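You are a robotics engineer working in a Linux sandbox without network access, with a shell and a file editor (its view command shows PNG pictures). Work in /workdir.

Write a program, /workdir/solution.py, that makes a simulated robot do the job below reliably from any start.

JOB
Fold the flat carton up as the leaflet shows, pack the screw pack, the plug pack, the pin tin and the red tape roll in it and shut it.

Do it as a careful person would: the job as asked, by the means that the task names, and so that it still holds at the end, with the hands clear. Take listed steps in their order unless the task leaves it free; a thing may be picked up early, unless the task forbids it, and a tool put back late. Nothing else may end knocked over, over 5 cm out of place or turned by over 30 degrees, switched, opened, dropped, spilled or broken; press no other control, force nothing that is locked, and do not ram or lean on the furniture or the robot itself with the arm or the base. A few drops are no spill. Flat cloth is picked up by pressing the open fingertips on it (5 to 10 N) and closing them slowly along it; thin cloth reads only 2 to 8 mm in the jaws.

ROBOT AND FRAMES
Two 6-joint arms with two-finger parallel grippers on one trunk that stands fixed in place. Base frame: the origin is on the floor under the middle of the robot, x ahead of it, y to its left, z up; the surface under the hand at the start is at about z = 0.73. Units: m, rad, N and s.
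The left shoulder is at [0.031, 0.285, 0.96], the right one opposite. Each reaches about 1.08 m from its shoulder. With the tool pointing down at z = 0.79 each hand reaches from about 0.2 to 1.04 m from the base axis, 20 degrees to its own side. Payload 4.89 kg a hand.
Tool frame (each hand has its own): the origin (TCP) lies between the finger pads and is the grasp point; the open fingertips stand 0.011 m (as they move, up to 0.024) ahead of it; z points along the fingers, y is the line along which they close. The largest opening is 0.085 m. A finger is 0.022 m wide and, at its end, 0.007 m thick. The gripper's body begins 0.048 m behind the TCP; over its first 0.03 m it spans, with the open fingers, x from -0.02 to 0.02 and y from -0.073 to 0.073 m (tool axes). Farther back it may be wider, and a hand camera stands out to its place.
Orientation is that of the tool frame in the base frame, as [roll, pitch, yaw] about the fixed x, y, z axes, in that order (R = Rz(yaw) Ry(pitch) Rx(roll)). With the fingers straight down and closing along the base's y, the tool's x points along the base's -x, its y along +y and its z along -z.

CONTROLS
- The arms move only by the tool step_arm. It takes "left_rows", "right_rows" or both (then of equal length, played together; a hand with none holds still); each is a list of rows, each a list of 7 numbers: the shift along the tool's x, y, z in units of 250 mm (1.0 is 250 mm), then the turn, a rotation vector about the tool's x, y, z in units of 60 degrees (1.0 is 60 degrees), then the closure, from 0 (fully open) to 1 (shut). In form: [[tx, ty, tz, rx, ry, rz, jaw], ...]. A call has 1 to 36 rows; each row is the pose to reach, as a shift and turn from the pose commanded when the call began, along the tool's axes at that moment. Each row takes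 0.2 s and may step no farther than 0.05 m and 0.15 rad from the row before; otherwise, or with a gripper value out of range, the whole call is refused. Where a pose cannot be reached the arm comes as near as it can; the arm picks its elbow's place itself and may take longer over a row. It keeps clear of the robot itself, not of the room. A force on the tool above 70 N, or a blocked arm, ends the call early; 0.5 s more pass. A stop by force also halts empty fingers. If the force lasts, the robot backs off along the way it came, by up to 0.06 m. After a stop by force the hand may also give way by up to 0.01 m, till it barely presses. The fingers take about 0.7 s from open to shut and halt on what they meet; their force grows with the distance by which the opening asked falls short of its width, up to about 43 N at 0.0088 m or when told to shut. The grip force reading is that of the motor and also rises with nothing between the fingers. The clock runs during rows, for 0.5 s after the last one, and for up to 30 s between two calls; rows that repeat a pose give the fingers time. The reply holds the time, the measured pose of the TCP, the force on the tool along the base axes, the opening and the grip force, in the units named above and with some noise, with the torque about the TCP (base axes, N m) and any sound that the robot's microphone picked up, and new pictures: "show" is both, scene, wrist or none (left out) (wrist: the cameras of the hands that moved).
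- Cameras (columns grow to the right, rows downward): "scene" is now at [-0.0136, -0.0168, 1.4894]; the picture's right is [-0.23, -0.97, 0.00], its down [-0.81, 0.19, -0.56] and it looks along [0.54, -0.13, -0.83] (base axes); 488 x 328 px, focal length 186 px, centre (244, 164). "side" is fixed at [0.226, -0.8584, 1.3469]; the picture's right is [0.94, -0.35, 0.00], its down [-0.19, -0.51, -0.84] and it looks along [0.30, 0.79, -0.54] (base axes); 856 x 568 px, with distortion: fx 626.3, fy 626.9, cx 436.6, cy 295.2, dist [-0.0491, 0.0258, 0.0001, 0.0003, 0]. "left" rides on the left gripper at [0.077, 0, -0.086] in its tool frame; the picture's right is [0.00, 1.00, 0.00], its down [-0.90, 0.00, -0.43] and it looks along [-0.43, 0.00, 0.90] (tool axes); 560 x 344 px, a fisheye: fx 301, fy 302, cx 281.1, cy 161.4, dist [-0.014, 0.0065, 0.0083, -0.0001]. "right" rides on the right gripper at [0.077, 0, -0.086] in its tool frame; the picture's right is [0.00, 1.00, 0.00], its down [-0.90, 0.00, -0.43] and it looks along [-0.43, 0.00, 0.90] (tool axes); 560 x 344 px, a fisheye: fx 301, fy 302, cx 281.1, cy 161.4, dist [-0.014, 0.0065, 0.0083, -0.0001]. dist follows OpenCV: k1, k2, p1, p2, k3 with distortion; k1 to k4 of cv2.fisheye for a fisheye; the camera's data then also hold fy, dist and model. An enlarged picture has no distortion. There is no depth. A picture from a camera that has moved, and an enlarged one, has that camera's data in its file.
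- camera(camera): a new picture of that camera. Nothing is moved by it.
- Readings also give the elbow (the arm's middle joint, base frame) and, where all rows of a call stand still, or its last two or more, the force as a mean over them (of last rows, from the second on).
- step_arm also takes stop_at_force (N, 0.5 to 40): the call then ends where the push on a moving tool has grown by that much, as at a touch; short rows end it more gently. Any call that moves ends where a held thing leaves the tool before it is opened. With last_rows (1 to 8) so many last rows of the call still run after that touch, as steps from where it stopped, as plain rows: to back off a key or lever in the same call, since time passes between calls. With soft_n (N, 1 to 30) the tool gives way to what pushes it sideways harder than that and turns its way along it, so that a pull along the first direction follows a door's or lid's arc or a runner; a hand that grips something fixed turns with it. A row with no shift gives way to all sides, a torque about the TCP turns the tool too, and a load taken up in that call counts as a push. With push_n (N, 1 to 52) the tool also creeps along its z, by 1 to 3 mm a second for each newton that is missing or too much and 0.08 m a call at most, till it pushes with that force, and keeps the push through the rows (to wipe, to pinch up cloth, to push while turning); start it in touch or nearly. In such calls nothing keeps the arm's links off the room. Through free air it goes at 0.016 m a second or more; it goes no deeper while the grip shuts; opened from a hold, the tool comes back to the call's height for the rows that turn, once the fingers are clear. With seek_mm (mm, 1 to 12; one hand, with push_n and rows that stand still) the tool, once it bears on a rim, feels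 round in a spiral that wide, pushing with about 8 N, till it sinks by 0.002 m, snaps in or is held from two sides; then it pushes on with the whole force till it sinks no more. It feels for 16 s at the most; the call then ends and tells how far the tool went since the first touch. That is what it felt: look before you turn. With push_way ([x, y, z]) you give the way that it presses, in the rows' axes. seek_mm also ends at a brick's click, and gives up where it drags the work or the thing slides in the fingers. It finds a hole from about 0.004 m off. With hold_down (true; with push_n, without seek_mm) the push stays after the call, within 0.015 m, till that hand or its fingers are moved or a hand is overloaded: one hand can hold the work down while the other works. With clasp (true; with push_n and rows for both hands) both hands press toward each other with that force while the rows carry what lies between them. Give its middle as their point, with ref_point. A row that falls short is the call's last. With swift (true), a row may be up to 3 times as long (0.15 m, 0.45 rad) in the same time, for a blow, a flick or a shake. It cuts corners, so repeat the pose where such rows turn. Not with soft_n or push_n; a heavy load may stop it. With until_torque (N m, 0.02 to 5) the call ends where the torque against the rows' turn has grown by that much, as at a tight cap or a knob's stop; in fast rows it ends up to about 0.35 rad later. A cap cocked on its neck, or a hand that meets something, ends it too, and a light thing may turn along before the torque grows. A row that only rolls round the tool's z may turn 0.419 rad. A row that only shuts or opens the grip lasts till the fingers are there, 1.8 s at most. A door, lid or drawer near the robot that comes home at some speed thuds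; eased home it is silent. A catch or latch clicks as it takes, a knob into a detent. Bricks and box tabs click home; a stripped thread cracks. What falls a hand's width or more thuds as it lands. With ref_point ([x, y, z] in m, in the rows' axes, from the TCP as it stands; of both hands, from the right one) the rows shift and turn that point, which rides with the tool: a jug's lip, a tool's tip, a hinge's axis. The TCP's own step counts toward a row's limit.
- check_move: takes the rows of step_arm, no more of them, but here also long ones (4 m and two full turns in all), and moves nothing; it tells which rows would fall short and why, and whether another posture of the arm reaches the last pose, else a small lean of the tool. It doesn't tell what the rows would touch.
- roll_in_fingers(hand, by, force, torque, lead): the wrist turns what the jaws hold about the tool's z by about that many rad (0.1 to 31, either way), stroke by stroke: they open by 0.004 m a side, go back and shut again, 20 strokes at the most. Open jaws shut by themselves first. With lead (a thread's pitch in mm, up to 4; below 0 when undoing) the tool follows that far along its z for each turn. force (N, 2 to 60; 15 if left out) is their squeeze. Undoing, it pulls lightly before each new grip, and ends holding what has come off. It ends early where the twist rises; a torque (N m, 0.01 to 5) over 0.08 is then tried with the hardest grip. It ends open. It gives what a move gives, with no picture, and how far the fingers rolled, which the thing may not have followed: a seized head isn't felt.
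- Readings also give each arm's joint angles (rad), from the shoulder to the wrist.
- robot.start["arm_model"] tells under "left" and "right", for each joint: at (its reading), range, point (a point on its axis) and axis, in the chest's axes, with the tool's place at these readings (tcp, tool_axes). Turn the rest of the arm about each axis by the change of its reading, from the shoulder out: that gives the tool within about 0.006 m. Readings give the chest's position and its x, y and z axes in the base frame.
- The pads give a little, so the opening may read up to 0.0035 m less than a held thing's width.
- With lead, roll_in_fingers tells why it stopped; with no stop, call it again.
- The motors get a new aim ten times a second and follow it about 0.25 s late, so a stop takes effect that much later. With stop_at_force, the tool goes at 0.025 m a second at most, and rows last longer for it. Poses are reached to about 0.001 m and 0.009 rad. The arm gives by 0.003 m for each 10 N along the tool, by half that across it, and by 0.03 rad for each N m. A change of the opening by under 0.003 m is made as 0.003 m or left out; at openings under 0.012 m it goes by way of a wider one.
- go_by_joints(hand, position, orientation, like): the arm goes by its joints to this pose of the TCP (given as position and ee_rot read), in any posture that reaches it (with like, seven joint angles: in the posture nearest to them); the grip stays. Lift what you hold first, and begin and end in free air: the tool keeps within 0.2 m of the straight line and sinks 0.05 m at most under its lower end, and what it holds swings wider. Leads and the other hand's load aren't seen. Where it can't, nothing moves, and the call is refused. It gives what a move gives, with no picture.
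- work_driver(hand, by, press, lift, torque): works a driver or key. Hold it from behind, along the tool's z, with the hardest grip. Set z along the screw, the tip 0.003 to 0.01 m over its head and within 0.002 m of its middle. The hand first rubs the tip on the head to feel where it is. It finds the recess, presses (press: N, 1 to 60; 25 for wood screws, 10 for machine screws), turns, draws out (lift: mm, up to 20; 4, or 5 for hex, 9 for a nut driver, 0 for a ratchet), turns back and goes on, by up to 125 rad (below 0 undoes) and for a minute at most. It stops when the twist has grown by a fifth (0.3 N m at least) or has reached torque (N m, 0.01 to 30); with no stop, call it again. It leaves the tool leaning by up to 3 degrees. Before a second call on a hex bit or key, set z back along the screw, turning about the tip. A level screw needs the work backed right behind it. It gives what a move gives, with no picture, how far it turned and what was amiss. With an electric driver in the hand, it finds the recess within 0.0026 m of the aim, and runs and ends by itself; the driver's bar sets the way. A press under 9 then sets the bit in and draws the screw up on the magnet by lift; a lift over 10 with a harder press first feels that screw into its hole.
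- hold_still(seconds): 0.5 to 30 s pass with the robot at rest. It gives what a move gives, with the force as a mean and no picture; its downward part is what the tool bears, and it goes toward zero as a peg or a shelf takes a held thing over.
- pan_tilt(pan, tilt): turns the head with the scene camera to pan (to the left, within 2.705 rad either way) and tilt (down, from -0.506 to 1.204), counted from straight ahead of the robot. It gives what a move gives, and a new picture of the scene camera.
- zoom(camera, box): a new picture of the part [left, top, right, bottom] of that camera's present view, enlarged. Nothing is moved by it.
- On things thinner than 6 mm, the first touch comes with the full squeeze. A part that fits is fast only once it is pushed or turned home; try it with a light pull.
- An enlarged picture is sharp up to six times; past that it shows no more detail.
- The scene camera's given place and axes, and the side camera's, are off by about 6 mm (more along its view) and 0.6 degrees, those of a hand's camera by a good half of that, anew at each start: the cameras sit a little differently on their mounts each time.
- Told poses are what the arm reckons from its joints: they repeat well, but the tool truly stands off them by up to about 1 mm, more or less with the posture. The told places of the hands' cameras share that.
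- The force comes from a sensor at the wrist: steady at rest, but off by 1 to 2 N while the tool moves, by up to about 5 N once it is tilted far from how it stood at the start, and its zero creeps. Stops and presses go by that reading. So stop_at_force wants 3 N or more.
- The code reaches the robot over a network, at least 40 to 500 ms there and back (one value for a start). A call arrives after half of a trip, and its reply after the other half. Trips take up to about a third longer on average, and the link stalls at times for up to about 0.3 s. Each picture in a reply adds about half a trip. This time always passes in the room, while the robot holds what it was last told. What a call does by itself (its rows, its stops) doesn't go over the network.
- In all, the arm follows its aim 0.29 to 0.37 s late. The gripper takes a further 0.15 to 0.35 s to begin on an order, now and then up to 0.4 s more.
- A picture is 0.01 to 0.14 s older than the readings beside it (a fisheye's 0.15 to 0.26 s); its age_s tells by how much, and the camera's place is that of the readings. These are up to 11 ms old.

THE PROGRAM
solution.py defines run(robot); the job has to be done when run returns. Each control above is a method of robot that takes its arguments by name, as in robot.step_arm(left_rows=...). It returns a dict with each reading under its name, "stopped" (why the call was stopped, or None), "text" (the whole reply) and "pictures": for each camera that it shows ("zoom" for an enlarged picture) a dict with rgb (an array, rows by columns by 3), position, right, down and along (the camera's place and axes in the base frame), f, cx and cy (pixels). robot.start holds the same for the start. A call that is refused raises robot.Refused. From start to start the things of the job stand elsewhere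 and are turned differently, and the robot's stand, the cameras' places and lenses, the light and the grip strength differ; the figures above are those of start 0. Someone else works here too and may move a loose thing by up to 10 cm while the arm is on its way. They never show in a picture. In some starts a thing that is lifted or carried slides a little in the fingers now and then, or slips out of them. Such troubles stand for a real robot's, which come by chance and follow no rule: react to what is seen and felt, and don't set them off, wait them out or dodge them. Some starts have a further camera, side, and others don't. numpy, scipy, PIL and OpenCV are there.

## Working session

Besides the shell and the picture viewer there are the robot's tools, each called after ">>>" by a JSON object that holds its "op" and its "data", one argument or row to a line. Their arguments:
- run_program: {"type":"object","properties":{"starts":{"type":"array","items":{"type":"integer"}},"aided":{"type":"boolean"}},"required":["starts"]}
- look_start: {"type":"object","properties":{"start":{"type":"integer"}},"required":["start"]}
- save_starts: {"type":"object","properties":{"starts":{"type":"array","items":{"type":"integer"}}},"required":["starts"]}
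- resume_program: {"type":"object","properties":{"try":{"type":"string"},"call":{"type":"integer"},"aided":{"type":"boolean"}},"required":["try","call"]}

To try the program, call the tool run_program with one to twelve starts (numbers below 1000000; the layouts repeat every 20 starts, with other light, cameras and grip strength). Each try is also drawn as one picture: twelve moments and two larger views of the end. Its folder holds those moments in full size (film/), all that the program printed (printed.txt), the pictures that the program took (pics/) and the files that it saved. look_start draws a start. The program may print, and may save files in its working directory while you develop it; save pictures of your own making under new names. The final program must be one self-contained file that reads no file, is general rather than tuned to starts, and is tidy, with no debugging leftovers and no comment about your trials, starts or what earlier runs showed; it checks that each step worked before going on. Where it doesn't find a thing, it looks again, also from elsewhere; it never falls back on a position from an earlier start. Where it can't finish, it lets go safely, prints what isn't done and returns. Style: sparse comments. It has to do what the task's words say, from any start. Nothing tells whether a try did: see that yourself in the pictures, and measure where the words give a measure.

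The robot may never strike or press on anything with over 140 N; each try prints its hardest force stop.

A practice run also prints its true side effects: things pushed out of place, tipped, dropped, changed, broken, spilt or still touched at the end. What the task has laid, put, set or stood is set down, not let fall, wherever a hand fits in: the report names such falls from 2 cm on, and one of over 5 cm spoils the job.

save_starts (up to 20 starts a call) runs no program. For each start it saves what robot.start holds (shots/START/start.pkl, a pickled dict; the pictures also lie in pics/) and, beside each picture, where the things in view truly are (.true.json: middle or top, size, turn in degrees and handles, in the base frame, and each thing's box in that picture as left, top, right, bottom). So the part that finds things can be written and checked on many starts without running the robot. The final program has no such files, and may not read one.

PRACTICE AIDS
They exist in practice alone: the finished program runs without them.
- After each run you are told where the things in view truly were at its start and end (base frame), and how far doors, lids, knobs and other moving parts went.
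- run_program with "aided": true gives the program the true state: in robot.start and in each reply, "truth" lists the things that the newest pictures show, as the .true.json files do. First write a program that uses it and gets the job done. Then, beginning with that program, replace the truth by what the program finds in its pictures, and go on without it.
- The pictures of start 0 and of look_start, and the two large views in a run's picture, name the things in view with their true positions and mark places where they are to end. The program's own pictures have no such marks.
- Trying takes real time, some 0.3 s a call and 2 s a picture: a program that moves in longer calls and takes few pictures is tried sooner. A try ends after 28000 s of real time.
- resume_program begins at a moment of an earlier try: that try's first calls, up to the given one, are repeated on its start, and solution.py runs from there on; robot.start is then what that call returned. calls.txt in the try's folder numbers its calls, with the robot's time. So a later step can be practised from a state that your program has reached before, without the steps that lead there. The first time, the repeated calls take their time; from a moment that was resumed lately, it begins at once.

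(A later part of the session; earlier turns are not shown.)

```bash
cd /workdir; cat src/job.py
```

```text
HELD = 40, 5  # angles of the back wall and the lid while the wings and the flap are folded


def on_panel(d, deg, length, lap):
    """Where the tip of an upright finger goes to hold a panel at this angle, lapping its edge."""
    e = swing(d, Z, deg)
    return length * e - HALF * swing(d, Z, deg + 90) - lap * (Z if deg < 90 else e)


def backing(points, m, R, thick=FINGER_T):
    """How far the fingers must back off along m to be just clear of these points."""
    q, w = points @ R, m @ R + 1e-9
    t = (q[None] - np.array([[-FINGER_W, -thick, -1], [FINGER_W, thick, 0]])[:, None]) / w
    enter, leave = t.min(0).max(1), t.max(0).min(1)
    return leave[enter < leave].max()


class Bench:
    """Knows where the carton is. Its frame has x along the front wall and y towards the lid.

    The hand at the front wall is called front, the one at the lid back."""
    LOOKOUTS = ((0.52, 0.17), (0.68, 0.30), (0.42, 0.34), (0.70, 0.15), (0.58, 0.48))

    def __init__(self, robot):
        self.A = Arms(robot)
        self.mounts = {h: np.zeros(6) for h in HANDS}
        self.angles, self.firm, self.loaded, self.mat_x = {}, set(), None, np.inf
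        self.set_carton(vec(0.5, 0, TABLE), np.pi)

    def set_carton(self, centre, yaw):
        self.c, self.yaw, self.C = np.array(centre, float), yaw, turn(Z, yaw)
        self.front, self.back = HANDS if self.C[1, 1] < 0 else HANDS[::-1]
        self.sides = (1, -1) if self.C[0, 0] > 0 else (-1, 1)  # far, near
        self.near = self.sides[1] * X
        self.upright = frame(-Z, self.near)

    def at(self, p, R, gap=0.0, x=0.0, y=0.0):
        """The pose that puts the point (x, y) of the fingertips' plane at p; p and R are in the carton's frame."""
        R = self.C @ R
        return Pose(self.c + self.C @ p - R @ vec(x, y, tip_reach(gap)), R, gap)

    def local(self, p):
        return (p - self.c) @ self.C

    def shift(self, h, d, gap=None):
        return self.A.aim[h].moved(self.C @ d, gap)

    def push(self, h):
        return -np.array(self.A.last[h + '_force']) @ self.C

    def play(self, paths, **options):
        why = self.A.play(paths, **options)
        if why:
            raise Trouble(why)

    def go(self, h, goals, step=0.03, angle=0.13):
        self.play({h: self.A.path(h, goals, step, angle)})

    def touch(self, h, goal, step=MM, force=3):
        """Feels its way towards goal and tells whether it met something."""
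        self.A.sync(h)
        return bool(self.A.play({h: self.A.path(h, goal, step)}, stop_at_force=force))

    def descend(self, h, goal, above):
        """Comes down to goal, where nothing should be in the way."""
        self.go(h, [goal.moved(above), goal.moved(0.65 * above)])
        if self.A.play({h: self.A.path(h, goal, 0.005)}, stop_at_force=7):
            raise Trouble('the hand met something on its way down')

    def grip(self, h, gap):
        self.go(h, [self.A.aim[h].moved(gap=gap)] * 3)
        return self.A.gap(h)

    def is_at(self, h, p, within):
        return np.linalg.norm(self.local(self.A.pose(h).tip()) - p) < within

    def top(self):
        return max(s[:, 2].max() for s in folded(self.c, self.yaw, self.angles))

    def route(self, h, goal):
        """A way to goal that keeps above the carton."""
        return [q.moved(max(self.top() + 0.06 - q.p[2], 0) * Z) for q in (self.A.aim[h], goal)] + [goal]

    def withdraw(self, hands=HANDS):
        """Puts down or lets go of what the hands hold and draws them back."""
        A = self.A
        for h in hands:
            A.sync(h)
            holds = h == self.loaded or (A.aim[h].gap == 0 and A.gap(h) > MM)
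            if h == self.loaded:
                self.touch(h, A.aim[h].moved((TABLE - A.aim[h].tip()[2]) * Z), 0.004)
                self.loaded = None
            if holds:
                A.play({h: [A.aim[h].moved(gap=min(A.gap(h) + 0.014, OPEN))] * 4})
            if holds or A.aim[h].tip()[2] < TABLE + 0.16:
                back = A.aim[h].moved(-0.08 * A.aim[h].R[:, 2])
                A.play({h: A.path(h, [back, back.moved(0.05 * Z)], 0.02)})

    def look(self, goals):
        """Takes the hands through lists of poses and returns their pictures."""
        goals = {h: [q.moved(gap=self.A.aim[h].gap) for q in g] if h == self.loaded else g for h, g in goals.items()}
        why = self.A.play({h: self.A.path(h, g + g[-1:] * 2, 0.04) for h, g in goals.items()}, show='wrist')
        if why:
            for h in goals:
                self.A.sync(h)
            self.A.play({h: [self.A.aim[h]] * 2 for h in goals}, show='wrist', tries=0)
        for h in goals:
            self.A.sync(h)
        poses = {h: self.A.pose(h) for h in HANDS}
        return [View(self.A.last['pictures'][h], h, poses, self.mat_x - 0.14) for h in goals]

    def look_out(self, x, y):
        return self.look({h: self.route(h, self.A.looking(h, vec(x, side * y, TABLE + 0.44), -Z, -X))
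                          for h, side in zip(HANDS, (1, -1))})

    def look_over(self, places, height=None):
        """Looks at the carton from the robot's side or, given a height, straight down on its middle line."""
        def pose(h, y):
            eye, along, top = 0.1 * self.near + vec(0, y, 0.26), swing(-Z, -self.near, 22), self.near
            if height:
                eye, along, top = vec(0, y, height), -Z, Y if h == self.front else -Y
            return self.A.looking(h, self.c + self.C @ eye, self.C @ along, self.C @ top)
        return self.look({h: self.route(h, pose(h, y)) for h, y in places.items()})

    def calibrate(self, views, z_spread):
        """Finds the flat carton and the errors of the hand cameras' mounts together."""
        def model(x):
            return folded(x[:3], x[3], {}), dict(zip(HANDS, x[4:].reshape(2, 6)))
        spread = [0.02, 0.02, z_spread, 0.05] + ([0.003] * 3 + [0.005] * 3) * 2
        x, _, share = fit(views, 'card', model, [*self.c, self.yaw] + [0] * 12, spread)
        self.set_carton(x[:3], x[3])
        self.mounts = model(x)[1]
        return share

    def find_carton(self):
        for lookout in self.LOOKOUTS:
            views = self.look_out(*lookout)
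            centre, yaw, self.mat_x = find_flat(views, self.mounts, TABLE + 0.013)
            self.set_carton(centre, yaw)
            if self.calibrate(views, 0.01) < 0.5:
                continue
            F, B = self.front, self.back
            views += self.look_over({F: -0.11, B: 0.24}, 0.25) + self.look_over({F: -0.08, B: 0.22})
            if self.calibrate(views, 0.01) < 0.7:
                continue
            self.go(F, self.at(0.015 * Z, self.upright, 0.02))
            self.touch(F, self.at(0.006 * Z, self.upright, 0.02), 0.003)
            if self.touch(F, self.at(-0.008 * Z, self.upright, 0.02)):
                self.c[2] = self.A.aim[F].tip()[2] - HALF
                self.calibrate(views, 0.0001)
                self.go(F, [self.shift(F, 0.05 * Z), self.at(vec(0, -0.12, 0.14), self.upright, OPEN)])
                return
        raise Trouble('the carton was not found')

    def measure(self, views, creases=()):
        """Returns the share of the carton's outline that these pictures bear out, and how far it has moved."""
        centre, yaw, angles, share = track(views, self.mounts, self.c, self.yaw, self.angles, self.firm, creases)
        moved = np.linalg.norm(centre - self.c)
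        if share > 0.45 or (share > 0.25 and moved > 0.03):
            self.set_carton(centre, yaw)
            self.angles = angles
        return share, moved

    def survey(self, places, *creases, height=None):
        """Measures where the carton is now, and how far these creases are bent."""
        for further, need in ((0, 0.65), (0, 0.6), (0.05, 0.6), (0, 0.55), (0.05, 0.5), (0.1, 0.45)):
            if need == 0.55:
                self.withdraw()
                creases = [name for name in PANELS if name in creases or (name in self.angles and name not in self.firm)]
                self.measure(self.look_out(self.c[0] + 0.03, 0.17))
            outward = {self.front: -further, self.back: further}
            views = self.look_over({h: y + outward[h] for h, y in places.items()}, height)
            share, moved = self.measure(views, creases)
            if share > need and moved < 0.03:
                return views
        raise Trouble('the carton is not seen as it should be')


class Folder(Bench):
    clicks = 0

    def rest_on(self, h, p, lean):
        """Brings the shut fingers to rest on this point of the carton, ready to press it down."""
        out = Y if h == self.back else -Y
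        R = frame(swing(-Z, -out, lean), out)
        self.go(h, [self.at(p + 0.14 * Z + 0.05 * out, R), self.at(p + 0.06 * Z, R)])
        if not (self.touch(h, self.at(p + 0.015 * Z, R), 0.005, 4) or self.touch(h, self.at(p - 0.003 * Z, R), 0.002, 4)):
            raise Trouble('the carton is not under the hand')

    def pin(self, y):
        for _ in range(4):
            if self.is_at(self.back, y * Y + 0.007 * Z, 0.009):
                return
            self.withdraw([self.back])
            self.rest_on(self.back, y * Y + 0.001 * Z, 32)
            self.survey({self.front: -0.11})
        raise Trouble('the carton could not be held down')

    def press(self, h, force=29):
        if -self.push(h)[2] < 10:
            self.A.sync(h)
        for _ in range(4):
            now = -self.push(h)[2]
            if now > 0.85 * force:
                break
            self.go(h, self.A.aim[h].moved(-(force - now) / 2200 * vec(0.15, 0, 1)), 0.004)

    def ease(self, h):
        if -self.push(h)[2] < 10:
            self.A.sync(h)
        self.go(h, self.A.aim[h].moved(self.A.pose(h).p - self.A.aim[h].p + MM * Z), 0.004)

    def catch_edge(self, edge, d, R, gap, x, force):
        """Stands the fingers beside the edge of a flat panel and presses them against it."""
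        h = self.front

        def beside(out, up):
            return self.at(edge + (out * d + up * Z) * MM, R, gap, x)
        # Coming from the card's side nudges away anything that lies close to the edge.
        self.go(h, [beside(-18, 100), beside(-18, 8), beside(10, 8), beside(4, 5)], 0.02)
        low = self.shift(h, 0.3 * MM * Z) if self.touch(h, beside(4, -5)) else beside(4, -1.5)
        self.press(self.back)
        self.go(h, [low] * 2)
        zero = self.push(h)
        self.go(h, self.shift(h, -5.5 * MM * d), 0.5 * MM)
        for _ in range(6):
            now = -(self.push(h) - zero) @ d
            if now > 0.85 * force:
                break
            self.go(h, self.shift(h, -min((force - now) / 3500, 1.5 * MM) * d), 0.5 * MM)

    def walk_down(self, d, x):
        """Rocks the hand so that each finger in turn holds the lifted edge while the other steps down past it."""
        h, out = self.front, self.C @ d
        side = np.sign(np.cross(Z, out) @ self.A.aim[h].R[:, 1])
        for corner, axis, deg in ((1, Z, 4), (1, out, 12), (1, Z, -4), (-1, Z, -4), (-1, out, -12), (-1, Z, 4)):
            a = self.A.aim[h]
            pivot = a.p + a.R @ vec(x, corner * (a.gap / 2 + FINGER_T), tip_reach(a.gap))
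            self.go(h, a.turned(pivot, turn(axis, side * rad(deg))), angle=0.05)

    def pry(self, name, hinge, d, length, force, rise, to):
        """Lifts a panel's edge by friction and swings the panel up. Returns the fingers' pose by its angle."""
        h, gap = self.front, 20 * MM
        R = frame(-Z, d) if d[1] else self.upright
        x = -FINGER_W * np.sign(R[:, 0] @ d)

        def finger(deg):
            return self.at(hinge + on_panel(d, deg, length, 7 * MM), R, gap, x)
        t, squeeze = self.angles.get(name, 0), np.zeros(3)
        if t > 40:
            t -= 20
            self.press(self.back)
            self.descend(h, finger(t), 0.09 * Z)
        else:
            t = np.degrees(np.arcsin(rise / length))
            self.catch_edge(hinge + length * d, d, R, gap, x, force)
            self.go(h, [self.shift(h, length * (swing(d, Z, k * t) - d) - k * MM * d) for k in (0.1, 0.3, 0.6, 1)])
            self.walk_down(d, x)
            squeeze = (self.A.aim[h].p - finger(t).p) @ self.C

        def pressing(deg):
            fade = np.clip((75 - deg) / 35, 0, 1)
            return finger(deg).moved(fade * self.C @ (squeeze @ d * swing(d, Z, deg - t) + squeeze[2] * Z))
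        self.go(h, [pressing(deg) for deg in np.arange(t + 4, to + 4, 4).clip(0, to)], 0.008)
        return finger

    def raise_side(self, s):
        """Card springs back, so it is bent well past upright and held there."""
        self.pin(0.025)
        finger = self.pry(('side', s), 86.5 * MM * s * X - 0.012 * Y, s * X, 50 * MM, 11, 10 * MM, 165)
        self.A.wait(6)
        self.go(self.front, [finger(t) for t in range(160, 69, -10)] + [finger(70).moved(0.06 * Z)], 0.015)
        self.ease(self.back)
        self.angles.update({('side', s): 92, ('front ear', s): -40, ('back ear', s): -40})

    def fold_ear(self, end, s, to, hold):
        h, out = (self.front, -Y) if end == 'front ear' else (self.back, Y)
        hinge = (87 * s * X + 75.5 * out + 9 * Z) * MM

        def finger(deg):
            n = swing(out, -s * X, deg + 90)
            back = HALF + FINGER_W * abs(n[0]) + FINGER_T * abs(n[1])
            return self.at(hinge + 42 * MM * swing(out, -s * X, deg) - back * n, self.upright)
        start = int(min(self.angles[end, s], -38) - 22)
        self.descend(h, finger(start), 0.08 * Z)
        self.go(h, [finger(t) for t in range(start + 5, to, 10)] + [finger(to)], 0.01)
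        if hold:
            self.A.wait(hold)
        self.go(h, [finger(t) for t in range(to, 44, -15)] + [finger(40), finger(40).moved(0.08 * Z)], 0.02)
        self.angles[end, s] = 85

    def fold_front_ear(self, s):
        self.pin(0.025)
        self.press(self.back, 20)
        self.fold_ear('front ear', s, 155, 0)
        self.ease(self.back)

    def fold_back_ear(self, s):
        self.hold_front()
        self.fold_ear('back ear', s, 160, 5)

    def raise_front(self):
        self.pin(0.06)
        finger = self.pry('front', -79 * MM * Y, -Y, 105.5 * MM, 9, 14 * MM, 97)
        self.go(self.front, [finger(t) for t in (80, 65, 50, 38)])
        self.go(self.front, self.shift(self.front, 0.06 * Z - 0.02 * Y))
        self.angles.update(front=40, top=0, inner=0)

    def roll_front(self):
        """Rolls the front wall over the ears: one finger leads the inner wall, the other ends behind the outer."""
        h, R = self.front, self.upright
        inner = np.sign(R[1, 1])

        def finger(front, top, wall, gap=0.05):
            t = front + top + wall
            p = (-79 * Y + 50 * swing(-Y, Z, front) + 7 * swing(-Y, Z, front + top)) * MM
            p = p + on_panel(-Y, t, 47.5 * MM, 10 * MM)
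            if t > 190:
                gap = min(gap, p[1] + 80.5 * MM + (265 - t) * 0.06 * MM)
            return self.at(p, R, gap, y=inner * (gap / 2 + FINGER_T * np.clip((190 - t) / 20, 0, 1)))
        way = (30, 0, 0), (88, 5, 5), (90, 45, 14), (90, 65, 14), (90, 80, 18), (90, 90, 40), (90, 90, 65)
        way = np.maximum(way, (0, self.angles['top'] - 8, self.angles['inner'] - 8))
        self.descend(h, finger(*way[0]), 0.05 * Z)
        for a, b in zip(way, way[1:]):
            self.go(h, [finger(*angles) for angles in blend(a, b, 8)], 0.012)

    def lock_front(self):
        """Rolls the double wall in, pinches it low down and presses its tabs into their slots."""
        A, h, R = self.A, self.front, self.upright

        def pinch(z, gap):
            return self.at(vec(0, -80.5, z) * MM, R, gap * MM, y=-np.sign(R[1, 1]) * max(gap, 10) * MM / 2)
        self.pin(0.06)
        self.press(self.back)
        A.heard = ''
        if self.angles['front'] < 78:
            self.roll_front()
        else:
            self.descend(h, pinch(6, 45), 0.09 * Z)
        self.angles.update(front=90, top=90, inner=90)
        self.press(self.back)
        self.go(h, [pinch(6, 30)] * 2)
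        self.go(h, [pinch(6, 20), pinch(6.5, 16), pinch(7, 12), pinch(7.5, 8), pinch(8, 0), pinch(8, 0)])
        foot = self.c + self.C @ vec(0, -80.5, 8) * MM
        for rocked in range(5):
            for lean in (8, 0):
                self.go(h, pinch(8, 0).turned(foot, turn(self.C @ X, rad(lean))), angle=0.04)
            if rocked and A.gap(h) < 9.8 * MM:
                break
        self.let_go_front()
        self.go(h, [self.at(vec(0, -73, z) * MM, R) for z in (66, 66, 66, 66, 55)])
        A.sync(h)
        for _ in range(7):
            self.go(h, self.shift(h, -3 * MM * Z), 1.5 * MM)
            if -self.push(h)[2] > 22:
                break
        self.go(h, self.shift(h, 0.05 * Z))
        self.clicks += A.heard.count('click')
        self.ease(self.back)

    def hold_front(self):
        h, p = self.front, vec(0, -75.7, 20) * MM
        if not (self.is_at(h, p, 0.008) and self.A.aim[h].gap == 0):
            self.go(h, self.route(h, self.at(p + 0.04 * Z, self.upright, 0.035)))
            if self.touch(h, self.at(p + 0.002 * Z, self.upright, 0.035), 0.005, 4):
                raise Trouble('the front wall is not where it was')
            self.go(h, [self.at(p, self.upright)] * 4)
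        if not 7 * MM < self.A.gap(h) < 13 * MM:
            raise Trouble('the front wall is not between the fingers')

    def let_go_front(self):
        self.grip(self.front, 0.03)
        self.go(self.front, self.shift(self.front, 0.08 * Z))

    def lid(self, back, lid=0):
        """The lid's crease, its direction and its inner normal, for these angles of the two back creases."""
        return (79 * Y + 50.2 * swing(Y, Z, back)) * MM, swing(Y, Z, back + lid), swing(Y, Z, back + lid + 90)

    def on_lid(self, back, lid, along, gap):
        o, e, _ = self.lid(back, lid)
        return self.at(o + along * MM * e, frame(-e, self.near), gap)

    def has_lid(self):
        return self.A.aim[self.back].gap == 0 and MM < self.A.gap(self.back) < 6 * MM

    def take_lid(self):
        """The back hand takes the lid by its end. While that lies flat, the front hand tips the tray to lift it."""
        A, F, B = self.A, self.front, self.back
        self.hold_front()
        slope = self.angles.get('back', 0), self.angles.get('lid', 0)
        if slope[0] > 15:
            self.go(B, self.route(B, self.on_lid(*slope, 240, 0.07)) + [self.on_lid(*slope, 165, 0.07)])
        else:
            level, pivot = A.aim[F], vec(0, -80.5 * MM, -HALF)

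            def tipped(deg):
                return level.turned(self.c + self.C @ pivot, turn(self.C @ X, rad(deg)))
            end, e = pivot + 0.400 * swing(Y, Z, 23.7), swing(Y, Z, 38)
            R = frame(-e, self.near)
            self.go(B, self.at(end + 0.06 * e + 0.02 * Z, R, 0.07))
            self.go(F, [tipped(t) for t in range(5, 26, 5)])
            self.go(B, self.at(end - 0.025 * e, R, 0.07), 0.015)
            shares = np.linspace(0.1, 1, 10)
            self.play({F: [tipped(25 * (1 - k)) for k in shares],
                       B: [A.aim[B].towards(self.on_lid(45, 0, 165, 0.03), k) for k in shares]})
        self.go(B, [self.on_lid(45, 0, 165, 0.03), self.on_lid(45, 0, 127, 0.024)], 0.01)
        self.go(B, [self.on_lid(45, 0, 127, 0)] * 3 + [self.on_lid(45, 0, 130, 0)])  # pulls the lid's crease straight
        if not self.has_lid():
            raise Trouble('the lid is not between the fingers')

    def raise_back(self):
        """Bends the back wall upright and lets it sink back to a slope, still held by the lid."""
        self.take_lid()
        self.go(self.back, [self.on_lid(*a, 130, 0) for a in blend((45, 0), (90, 0), 9)])
        self.A.wait(4)
        self.go(self.back, [self.on_lid(*a, 130, 0) for a in blend((90, 0), HELD, 6)])
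        for gap in (0.01, 0):
            self.grip(self.back, gap)
        self.angles.update(back=HELD[0], lid=HELD[1])
        self.let_go_front()

    def fold_wing(self, s):
        """A slanting finger slips under the wing from the side and straightens as the wing comes up."""
        if not self.has_lid():
            self.raise_back()
            self.survey({self.front: 0})
        h, d = self.front, s * X
        o, e, n = self.lid(*HELD)
        o = o + 82 * MM * d + 106 * MM * e + (self.local(self.A.aim[self.back].tip()) - o) @ n * n

        def finger(deg):
            R = frame(swing(-n, -d, np.interp(deg, (10, 70), (22, 0))), self.near)
            a, m = swing(d, n, deg), swing(d, n, deg - 90)
            card = o + np.arange(0, 42.3, 0.2)[:, None] * MM * a + HALF * m
            tip = o + np.interp(deg, (0, 30, 70, 100, 140), (45, 37, 32, 32, 27)) * MM * a
            return self.at(tip + backing(card - tip, m, R) * m, R)
        start = finger(0).moved(self.C @ (-0.007 * n))
        self.go(h, [start.moved(self.C @ v) for v in (0.025 * d + 0.06 * (Z - Y), 0.025 * d, 0 * d)])
        self.go(h, [finger(t) for t in range(0, 171, 5)], 0.012)
        self.A.wait(7)
        self.go(h, [self.shift(h, 0.05 * n + 0.012 * d), self.shift(h, 0.09 * n + 0.012 * d)], 0.01)
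        self.angles['wing', s] = 93

    def fold_flap(self):
        h, (back, lid) = self.back, HELD

        def bent(lower, deg, gap=0.0, beyond=7):
            o, e, n = self.lid(back - lower, lid)
            a = swing(e, n, deg)
            return self.at(o + 147.9 * MM * e + beyond * MM * a, frame(-a, self.near), gap)
        if not self.has_lid():
            self.raise_back()
        self.hold_front()
        self.grip(h, 0.014)
        self.go(h, bent(0, 0, 0.014), 0.012)
        self.go(h, [bent(0, 0)] * 3)
        self.go(h, [bent(*a) for a in blend((0, 0), (22, 115), 20)])
        self.go(h, [bent(*a) for a in blend((22, 115), (6, 55), 10)])
        self.angles.update(back=33, lid=0, flap=55 * self.has_lid())
        self.go(h, [bent(6, 55, 0.04)] * 3 + [bent(6, 55, 0.06, 70)])
        self.let_go_front()

    def lid_finger(self, back, lid, along, lean):
        """The open hand with its upper finger on the lid; without along, the lower one backs the back wall."""
        o, e, n = self.lid(back, lid)
        R, gap = frame(swing(-Z, -Y, lean), self.near), 0.07
        card = o + np.arange(149.0)[:, None] * MM * e - HALF * n
        if along:
            tip, m = o + along * MM * e, -n
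        else:
            tip, m = (81 * MM - (gap + FINGER_T / 2) * np.cos(rad(lean))) * Y, Z
        tip = tip + backing(card - tip, m, R, FINGER_T / 2) * m
        return self.at(tip, R, gap, y=np.sign(R[2, 1]) * (gap + FINGER_T) / 2)

    def lower_lid(self):
        F, B = self.front, self.back
        self.rest_on(F, vec(0, -76 * MM, 0.051), 35)
        self.press(F, 22)
        way = (22, 0, 128, 45), (60, 5, 128, 45), (90, 15, 70, 45), (90, 35, 65, 40), (90, 55, 68, 32)
        start = self.lid_finger(*way[0])
        self.go(B, self.route(B, start.moved(0.09 * self.C @ swing(Y, Z, 45))) + [start])
        for a, b in zip(way, way[1:]):
            self.go(B, [self.lid_finger(*k) for k in blend(a, b, 8)], 0.015)
        self.go(B, self.lid_finger(90, 63, 0, 30), 0.004)

    def tuck_flap(self):
        F, B, R = self.front, self.back, frame(-Z, -Y)

        def finger(lid, flap):
            o, e, n = self.lid(90, lid)
            return self.at(o + 147.9 * MM * e + 31 * MM * swing(e, n, flap) + HALF * swing(e, n, flap - 90), R, x=-FINGER_W)
        self.ease(F)
        self.go(F, [self.shift(F, -0.04 * Y + 0.02 * Z), self.at(vec(0, -0.135, 0.13), R), finger(62, 30)])
        self.A.sync(F)
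        self.go(F, [finger(62, flap) for flap in range(35, 106, 5)])
        lids = np.arange(64, 77, 2)
        self.play({B: [self.lid_finger(90, lid + 1, 0, 30) for lid in lids],
                   F: [finger(lid, 105 - (lid - 62) * 0.2) for lid in lids]})
        self.go(B, [self.lid_finger(90, lid, 0, 30) for lid in (79, 81)])
        self.go(F, self.shift(F, -0.05 * Y + 0.03 * Z))
        self.go(B, [self.lid_finger(90, lid, 0, 30) for lid in range(82, 95, 2)])
        self.A.wait(3)
        self.go(B, self.shift(B, 0.1 * swing(Z, Y, 20)))
        self.angles.update(back=89, lid=91, flap=88)
```

```bash
cd /workdir; cat src/items.py src/pack.py src/main.py
```

```text
# Length, width and height; a round thing has no length.
ITEMS = {'screw pack': (0.056, 0.040, 0.020), 'plug pack': (0.058, 0.042, 0.020),
         'pin tin': (None, 0.048, 0.019), 'red tape roll': (None, 0.050, 0.019)}
UNDERSIDES = {'pin tin': ['bright metal', 'metal']}


def item_shape(name):
    """The corners of the part of a thing that has its colour."""
    length, width, height = ITEMS[name]
    if length:
        ring = np.array([(x, y) for x in (-length, length) for y in (-width, width)]) / 2
    else:
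        ring = width / 2 * np.array([(np.cos(a), np.sin(a)) for a in rad(np.arange(0, 360, 15))])
    return np.array([(x, y, z) for x, y in ring for z in (height / 2, 0.003 if name == 'pin tin' else -height / 2)])


def spots(view, name, colour, mount, z):
    """Roughly where a picture may show a thing: each place with how likely it looks."""
    mask = cv2.morphologyEx(opened(view.mask(colour) & view.seen), cv2.MORPH_CLOSE, np.ones((5, 5), np.uint8))
    for blob in cv2.findContours(mask, cv2.RETR_LIST, cv2.CHAIN_APPROX_SIMPLE)[0]:
        middle, size, _ = cv2.minAreaRect(blob)
        p = view.on_plane(vec(*middle), z, mount)
        if min(size) > 6 and abs(p[1]) < 0.8 and cv2.contourArea(blob, True) < 0:
            whole = view.draw([item_shape(name) + p], mount)
            share = cv2.contourArea(cv2.convexHull(blob)) / (whole.sum() + 1)
            if 0.3 < share < 1.7 and max(size) < 2.2 * np.sqrt(whole.sum()):
                yield (view.hsv[..., 2] * mask)[whole].mean() / max(share, 1) ** 2, p


def item_pose(views, name, colour, mounts, near, fallen=False):
    """The middle and the axes of a thing that lies near this place, and how well its outline fits."""
    shape = item_shape(name)

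    def axes(x):
        return Rot.from_rotvec([x[3], x[4], 0]).as_matrix() @ turn(Z, x[5])

    def model(x):
        return [shape @ axes(x).T + x[:3]], mounts

    def best_of(guesses):
        spread = [0.02, 0.02, 0.006, 0.4, 0.4, 0.8]
        fits = [fit(views, colour, model, guess, spread, (14, 8, 4, 2)) for guess in guesses]
        return max(fits, key=lambda f: f[2] - 0.2 * np.hypot(*f[0][3:5]))
    yaws = rad([0, 45, 90, 135] if ITEMS[name][0] else [0])
    x, _, share = best_of([*near, *tilt, yaw] for yaw in yaws for tilt in rad([(0, 0), (18, 0), (-18, 0), (0, 18), (0, -18)]))
    if fallen and share < 0.7:
        steep = best_of([*(near + 0.014 * Z), tilt * np.cos(way), tilt * np.sin(way), way + yaw]
                        for tilt in rad([50, 90]) for way in rad(np.arange(0, 360, 45)) for yaw in yaws[::2])
        if steep[2] > share + 0.1:
            x, _, share = steep
    return x[:3], axes(x), share


def clearance(pose, points):
    """How far the hand stays from these points."""
    boxes = hand_boxes(pose.gap)
    beyond = np.abs(((points - pose.p) @ pose.R)[:, None] - boxes[:, 0]) - boxes[:, 1]
    return (np.linalg.norm(beyond.clip(0), axis=2) + beyond.max(2).clip(None, 0)).min()


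def filled(solids):
    """Points all over convex solids."""
    shares = np.linspace(0, 1, 25)[:, None, None, None]
    points = np.vstack([(shares * s[:, None] + (1 - shares) * s).reshape(-1, 3) for s in solids])
    return points[np.unique(points // 0.005, axis=0, return_index=True)[1]]


class Packer(Folder):
    PLACES = {'screw pack': (-37, -29), 'plug pack': (37, 32), 'pin tin': (-31, 32), 'red tape roll': (31, -29)}
    LANE = 0.165  # how far from the carton's middle line a loaded hand passes the open lid

    def __init__(self, robot):
        super().__init__(robot)
        self.places = {name: vec(*place) * MM for name, place in self.PLACES.items()}
        self.colour = {name: name for name in ITEMS}
        self.sighted, self.mistaken = {}, []
        self.fallen, self.laid, self.packed = set(), set(), set()
        self.packer, self.span, self.slid = self.front, 0, np.zeros(3)

    def colours(self, name):
        """A thing that has fallen may lie upside down."""
        return [name] + (UNDERSIDES.get(name, []) if name in self.fallen else [])

    def note(self, views):
        """Keeps the likeliest place of each thing in these pictures."""
        for name in ITEMS.keys() - self.packed:
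            wrong = [p for other, p in self.mistaken if other == name] + [self.sighted[other] for other in self.packed]
            found = [(worth * (1 if colour == name else 0.6), p, colour) for view in views for colour in self.colours(name)
                     for worth, p in spots(view, name, colour, self.mounts[view.hand], self.c[2] + 0.008)
                     if -0.18 < p[0] - self.mat_x < 0.27 and all(np.linalg.norm(p - q) > 0.025 for q in wrong)]
            if found:
                _, self.sighted[name], self.colour[name] = max(found, key=lambda f: f[0])

    def lies_in_place(self, name, views):
        if name not in self.sighted or np.abs(self.local(self.sighted[name])[:2] - self.places[name]).max() > 0.014:
            return False
        return item_pose(views, name, self.colour[name], self.mounts, self.sighted[name])[2] > 0.5

    def look_inside(self, name):
        """Looks into the box and tells whether the thing lies in its place. Those packed before are checked too."""
        wanted, self.packed, self.mistaken = (self.packed | {name}) & self.laid, set(), []
        self.sighted = {other: p for other, p in self.sighted.items() if other not in wanted}
        for y in (0, 0.04, -0.04):
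            views = self.survey({self.packer: y})
            self.note(views)
            self.packed |= {other for other in wanted - self.packed if self.lies_in_place(other, views)}
            if self.packed == wanted:
                break
        return name in self.packed

    def park(self, *hands):
        places = dict(zip(HANDS, (vec(0.45, self.c[1] + side * 0.36, TABLE + 0.28) for side in (1, -1))))
        self.A.play({h: self.A.path(h, self.route(h, Pose(places[h], downward(0), OPEN)), 0.04) for h in hands})

    def examine(self, name):
        """Looks closely where the thing was sighted. Returns its middle and its axes if it is there."""
        near, views = self.sighted.pop(name), []
        self.packer, other = HANDS if near[1] > self.c[1] else HANDS[::-1]
        self.park(other)
        x, y, _ = self.local(near)
        under_lid = abs(x) < 0.1 and 0.17 < y < 0.3
        p = near + 0.09 * under_lid * self.C[:, 1]
        for deg in (-40, 40):
            above = Pose(vec(max(p[0], 0.28), p[1], max(self.c[2] + 0.16, self.top() + 0.035)), downward(deg), OPEN)
            views += self.look({self.packer: [above] if views else self.route(self.packer, above)})
        self.note(views)
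        if name in self.sighted and np.linalg.norm(self.sighted[name] - near) < 0.03:
            near = self.sighted.pop(name)
        fits = [(*item_pose(views, name, colour, self.mounts, near, name in self.fallen), colour)
                for colour in self.colours(name)]
        middle, axes, share, colour = max(fits, key=lambda f: f[2])
        if share > 0.6:
            self.sighted[name], self.colour[name] = middle, colour
            return middle, axes
        self.mistaken.append((name, near))
        return None

    def find_item(self, name):
        for _ in range(2):
            self.mistaken = []
            for lookout in (None, *self.LOOKOUTS):
                if lookout:
                    self.note(self.look_out(*lookout))
                for _ in range(3):
                    if name in self.sighted and (found := self.examine(name)):
                        return found
            self.fallen.add(name)
        raise Trouble(f'the {name} was not found')

    def grasp_for(self, name, middle, axes):
        """The grasp with most room round it, the thing's width between the fingers, and that room.

        It leans a little to a thing that lies aslant, and away from a shoulder that is too near."""
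        length, width, _ = ITEMS[name]
        slant = axes[:, 2] * np.sign(axes[2, 2]) * (1, 1, 0)
        away = np.clip(4 * (0.35 - middle[0]), 0, 0.3) * (abs(middle[1]) > 0.22)
        n = unit(Z + 0.27 * slant / max(np.linalg.norm(slant), 0.5) + away * X)
        others = [item_shape(other) + p for other, p in self.sighted.items() if other != name]
        points = filled(folded(self.c, self.yaw, self.angles)[1:] + others)
        stand = np.array([(self.mat_x + 0.19 + 0.7 * z, middle[1] + y, TABLE + z)
                          for z in np.arange(0, 0.26, 0.01) for y in np.arange(-0.12, 0.12, 0.01)])
        ways = [(swing(-X, Y, deg), width) for deg in range(-120, 121, 15)]
        if length:
            ways = [(s * axes[:, i], span) for i, span in enumerate((width, length)) for s in (1, -1)]

        def room(q):
            return min(clearance(q.moved(up * n), points) for up in np.arange(0, 0.17, 0.02))

        def worth(q):
            liking = -0.002 * q.R[0, 0] - 0.015 * abs(q.R[2, 1]) - 0.3 * q.gap
            return min(room(q), 0.012) + np.clip(clearance(q, stand), -0.01, 0.012) / 2 + liking
        for spare, depth in ((0.018, 0.004), (0.011, -0.001)):
            spans = {Pose(middle + n * (tip_reach(span) - depth), frame(-n, x), span + spare): span
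                     for x, span in ways if x[0] < 0.7}
            best = max(spans, key=worth)
            if room(best) > 0.003:
                break
        return best, spans[best], room(best)

    def slide(self, d):
        """Slides the box over the mat by its front wall."""
        self.park(self.back)
        self.hold_front()
        self.go(self.front, self.A.aim[self.front].moved(d), 0.008)
        self.sighted |= {name: self.sighted[name] + d for name in self.packed}
        self.c, self.slid = self.c + d, self.slid + d
        self.let_go_front()
        self.park(self.front)

    def topple(self, h, name, middle, axes):
        """Lays over a thing that stands on edge: the fingertips draw its top away from the box's wall."""
        outside = np.abs(self.local(middle)[:2]).max() > 0.08
        d = unit(axes[:, 2] * (1, 1, 0))
        d *= np.sign(d @ (middle - self.c)) * (1 if outside else -1)
        corners = item_shape(name) @ axes.T + middle
        top = corners[corners[:, 2] > corners[:, 2].max() - 0.01].mean(0)
        on_top = Pose(top + tip_reach(0) * Z, frame(-Z, -X), 0)
        self.go(h, self.route(h, on_top.moved(0.03 * Z)))
        if self.touch(h, on_top.moved(-0.01 * Z), 0.003):
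            self.go(h, [self.A.aim[h].moved(k * d - 0.003 * Z) for k in (0, 0.035)], 0.004)
        self.go(h, self.A.aim[h].moved(0.06 * Z))

    def take(self, h, name, middle, axes, grasp):
        up = -grasp.R[:, 2]
        high = grasp.moved((self.top() + 0.04 - grasp.p[2]) / up[2] * up)
        view, = self.look({h: [Pose(high.p, downward(0), grasp.gap), high, grasp.moved(0.05 * up)]})
        expected = view.draw([item_shape(name) @ axes.T + middle], self.mounts[h]) & view.seen
        self.note([view])
        hidden = np.abs(self.local(middle)[:2]).max() < 0.12
        if (view.mask(self.colour[name]) & expected).sum() < (0.15 if hidden else 0.55) * expected.sum():
            raise Trouble(f'the {name} has moved')
        self.go(h, grasp.moved(0.028 * up))
        if self.touch(h, grasp, 0.003, 4):
            if (self.A.aim[h].p - grasp.p) @ up > 0.007:
                raise Trouble(f'a finger met something at the {name}')
            self.go(h, self.A.aim[h].moved(MM * up))
        if abs(self.grip(h, self.span - 0.006) - self.span) > 0.004:
            self.grip(h, grasp.gap)
            raise Trouble(f'the {name} is not rightly between the fingers')
        self.loaded = h
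        self.laid.discard(name)
        self.sighted.pop(name, None)

    def check_load(self, h, name):
        if self.A.gap(h) < self.span - 0.0045:
            self.loaded = None
            self.fallen.add(name)
            raise Trouble(f'the {name} slipped')

    def over_place(self, h, name, z):
        return self.at(vec(*self.places[name], z * MM), frame(-Z, Y if h == self.back else -Y), self.A.aim[h].gap)

    def low_way(self, h, name, side):
        """Poses that take the thing low over the table, on this side of the open lid, to above its place."""
        now, end = self.A.aim[h], self.over_place(h, name, 80)
        x, y, _ = self.local(now.tip())
        way = [(x, y), (x, y)]
        if y > 0.08:
            out, beyond = side * max(side * x, self.LANE), max(y, 0.325)
            way[1:] = [(out, y)] if side * x > y - 0.16 else [(x, beyond), (out, beyond)]
            way += [(side * self.LANE, min(y, 0.25)), (side * self.LANE, self.places[name][1])]
        way += [self.places[name]]

        def low(p, deg):
            z = np.interp(np.abs(p).max(), (0.13, 0.16), (0.08, 0.036))
            return self.at(vec(*p, z), self.C.T @ downward(deg), now.gap)
        first, last = (np.degrees(np.arctan2(q.R[1, 0], -q.R[0, 0])) for q in (now, end))
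        poses = [now.moved(0.02 * Z), low(way[0], first), low(way[1], first), low(way[1], (first + last) / 2)]
        for a, b in zip(way[1:], way[2:]):
            poses += [low(p, last) for p in [a, *blend(a, b, np.linalg.norm(np.subtract(a, b)) // 0.024 + 1)]]
        return poses

    def way_in(self, h, name):
        """A low way that stays over the table and short of the leaflet; failing that, one over the lid."""
        def margin(side):
            lane = [(self.c + self.C @ vec(side * self.LANE, along, 0))[0] - self.mat_x for along in (0, 0.25)]
            return min(0.2 - max(lane), min(lane) + 0.15)
        x, y, _ = self.local(self.A.aim[h].tip())
        for side in sorted(self.sides, key=margin, reverse=True):
            way = self.low_way(h, name, side)
            free = y <= 0.08 or (side * x > 0.16 - y and margin(side) > -0.01)
            if free and self.A.reaches(h, [q.moved(-0.02 * X) for q in way]):
                return way
        lifted, *rest = self.route(h, self.over_place(h, name, 80))
        return [lifted, Pose(lifted.p, downward(0), lifted.gap), *rest]

    def carry(self, h, name):
        why = self.A.play({h: self.A.path(h, self.way_in(h, name))}, carrying=True)
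        self.check_load(h, name)
        if why:
            raise Trouble(why)

    def set_down(self, h, name):
        """Makes sure of where the box is, lowers the thing until it stands, and only then lets go."""
        centre, _, _, share = track(self.look({h: [self.A.aim[h]]}), self.mounts, self.c, self.yaw, self.angles, self.firm, ())
        for doubt in (share < 0.3 or np.linalg.norm(centre - self.c) > 0.007, True):
            if doubt:
                self.survey({h: 0})
            self.check_load(h, name)
            self.go(h, [self.over_place(h, name, 80), self.over_place(h, name, 68)])
            self.touch(h, self.over_place(h, name, 2), 0.004)
            if self.local(self.A.aim[h].tip())[2] < 0.04:
                break
        self.grip(h, self.span + 0.01)
        self.loaded = None
        self.laid.add(name)
        self.go(h, self.shift(h, 0.1 * Z))

    def pack(self, name):
        middle, axes = self.find_item(name)
        if abs(axes[2, 2]) < 0.55:
            return self.topple(self.packer, name, middle, axes)
        grasp, self.span, room = self.grasp_for(name, middle, axes)
        x, y, z = self.local(middle)
        if max(abs(x), abs(y)) < 0.08:
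            if room < -MM:
                self.places[name] = vec(x, y)
                self.laid.add(name)
                return
        elif room < 0.002 and abs(x) < 0.17 and -0.14 < y < 0.32 and z < 0.015 and np.linalg.norm(self.slid) < 0.08:
            self.slide(0.03 * self.C @ unit(vec(-x, np.clip(y, 0, 0.15) - y, 0)))
            return
        self.take(self.packer, name, middle, axes, grasp)
        self.carry(self.packer, name)
        self.set_down(self.packer, name)


class Job(Packer):
    def attempt(self, act, worked, tries=4):
        """Repeats a step until it is seen to have worked."""
        for _ in range(tries):
            try:
                act()
            except Trouble as why:
                print('Trying again:', why)
                self.withdraw()
            if worked():
                return
        raise Trouble('it did not work in several tries')

    def bend(self, act, crease, least, places, *others, height=None):
        def worked():
            self.survey(places, crease, *others, height=height)
            return self.angles[crease] > least
        self.attempt(act, worked)

    def sides_up(self):
        for s in self.sides:
            self.bend(lambda: self.raise_side(s), ('side', s), 82, {self.front: -0.1}, ('front ear', s))

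    def front_ears_in(self):
        for s in self.sides:
            self.bend(lambda: self.fold_front_ear(s), ('front ear', s), 62, {self.front: -0.1}, height=0.28)

    def front_up(self):
        self.bend(self.raise_front, 'front', 25, {self.front: -0.14})

    def front_locked(self):
        def worked():
            self.survey({self.front: -0.14}, 'front')
            if self.angles['front'] < 78:
                self.clicks = 0
                self.angles.update(top=45, inner=35)
                self.survey({self.front: -0.14}, 'front', 'top', 'inner')
            return self.clicks >= 2
        self.attempt(self.lock_front, worked)
        tray = dict(front=89.5, top=92, inner=88) | {(k, s): 90.3 for k in ('side', 'front ear') for s in self.sides}
        self.angles.update(tray)
        self.firm = set(tray)
        self.withdraw([self.back])

    def back_ears_in(self):
        self.survey({self.front: -0.14, self.back: 0.2}, *(('back ear', s) for s in self.sides))
        for s in self.sides:
            self.bend(lambda: self.fold_back_ear(s), ('back ear', s), 70, {self.back: 0.2})

    def back_up(self):
        def worked():
            if self.has_lid():
                self.survey({self.front: 0.03})
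            else:
                self.survey({self.front: -0.1, self.back: 0.28}, 'back')
            return self.has_lid()
        self.attempt(self.raise_back, worked)

    def wings_in(self):
        for s in self.sides:
            self.bend(lambda: self.fold_wing(s), ('wing', s), 84, {self.front: 0.09}, height=0.32)
            self.angles['wing', s] = min(self.angles['wing', s], 99)

    def flap_in(self):
        def worked():
            self.note(self.survey({self.front: -0.1, self.back: 0.28}))
            return self.angles.get('flap', 0) > 35
        self.attempt(self.fold_flap, worked)

    def all_packed(self):
        for _ in range(4):
            for name in ITEMS:
                if name not in self.packed:
                    self.attempt(lambda: self.pack(name), lambda: self.look_inside(name), 8)
            if np.linalg.norm(self.slid) > 0.01:
                self.slide(-self.slid)
            self.survey({self.front: -0.1, self.back: 0.28})
            if self.packed == set(ITEMS):
                return
        raise Trouble('not all things are seen in the box')

    def lid_shut(self):
        def act():
            self.lower_lid()
            self.tuck_flap()

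        def worked():
            self.survey({self.front: -0.14, self.back: 0.14}, 'lid', 'back')
            return self.angles['back'] > 80 and self.angles['back'] + self.angles['lid'] > 174
        self.attempt(act, worked)


def run(robot):
    job = Job(robot)
    steps = [(job.find_carton, 'find the carton'), (job.sides_up, 'raise the sides'),
             (job.front_ears_in, 'turn in the front ears'), (job.front_up, 'raise the front wall'),
             (job.front_locked, 'roll and lock the front wall'), (job.back_ears_in, 'turn in the back ears'),
             (job.back_up, 'raise the back wall'), (job.wings_in, "fold the lid's wings"),
             (job.flap_in, "fold the lid's flap"), (job.all_packed, 'pack the four things'), (job.lid_shut, 'shut the lid')]
    try:
        while steps:
            steps[0][0]()
            steps.pop(0)
        print('The carton is folded, packed and shut.')
    except Exception as why:
        print(f'Stopped: {why}. Not done:', ', '.join(what for _, what in steps))
    job.withdraw()
    job.park(*HANDS)
```

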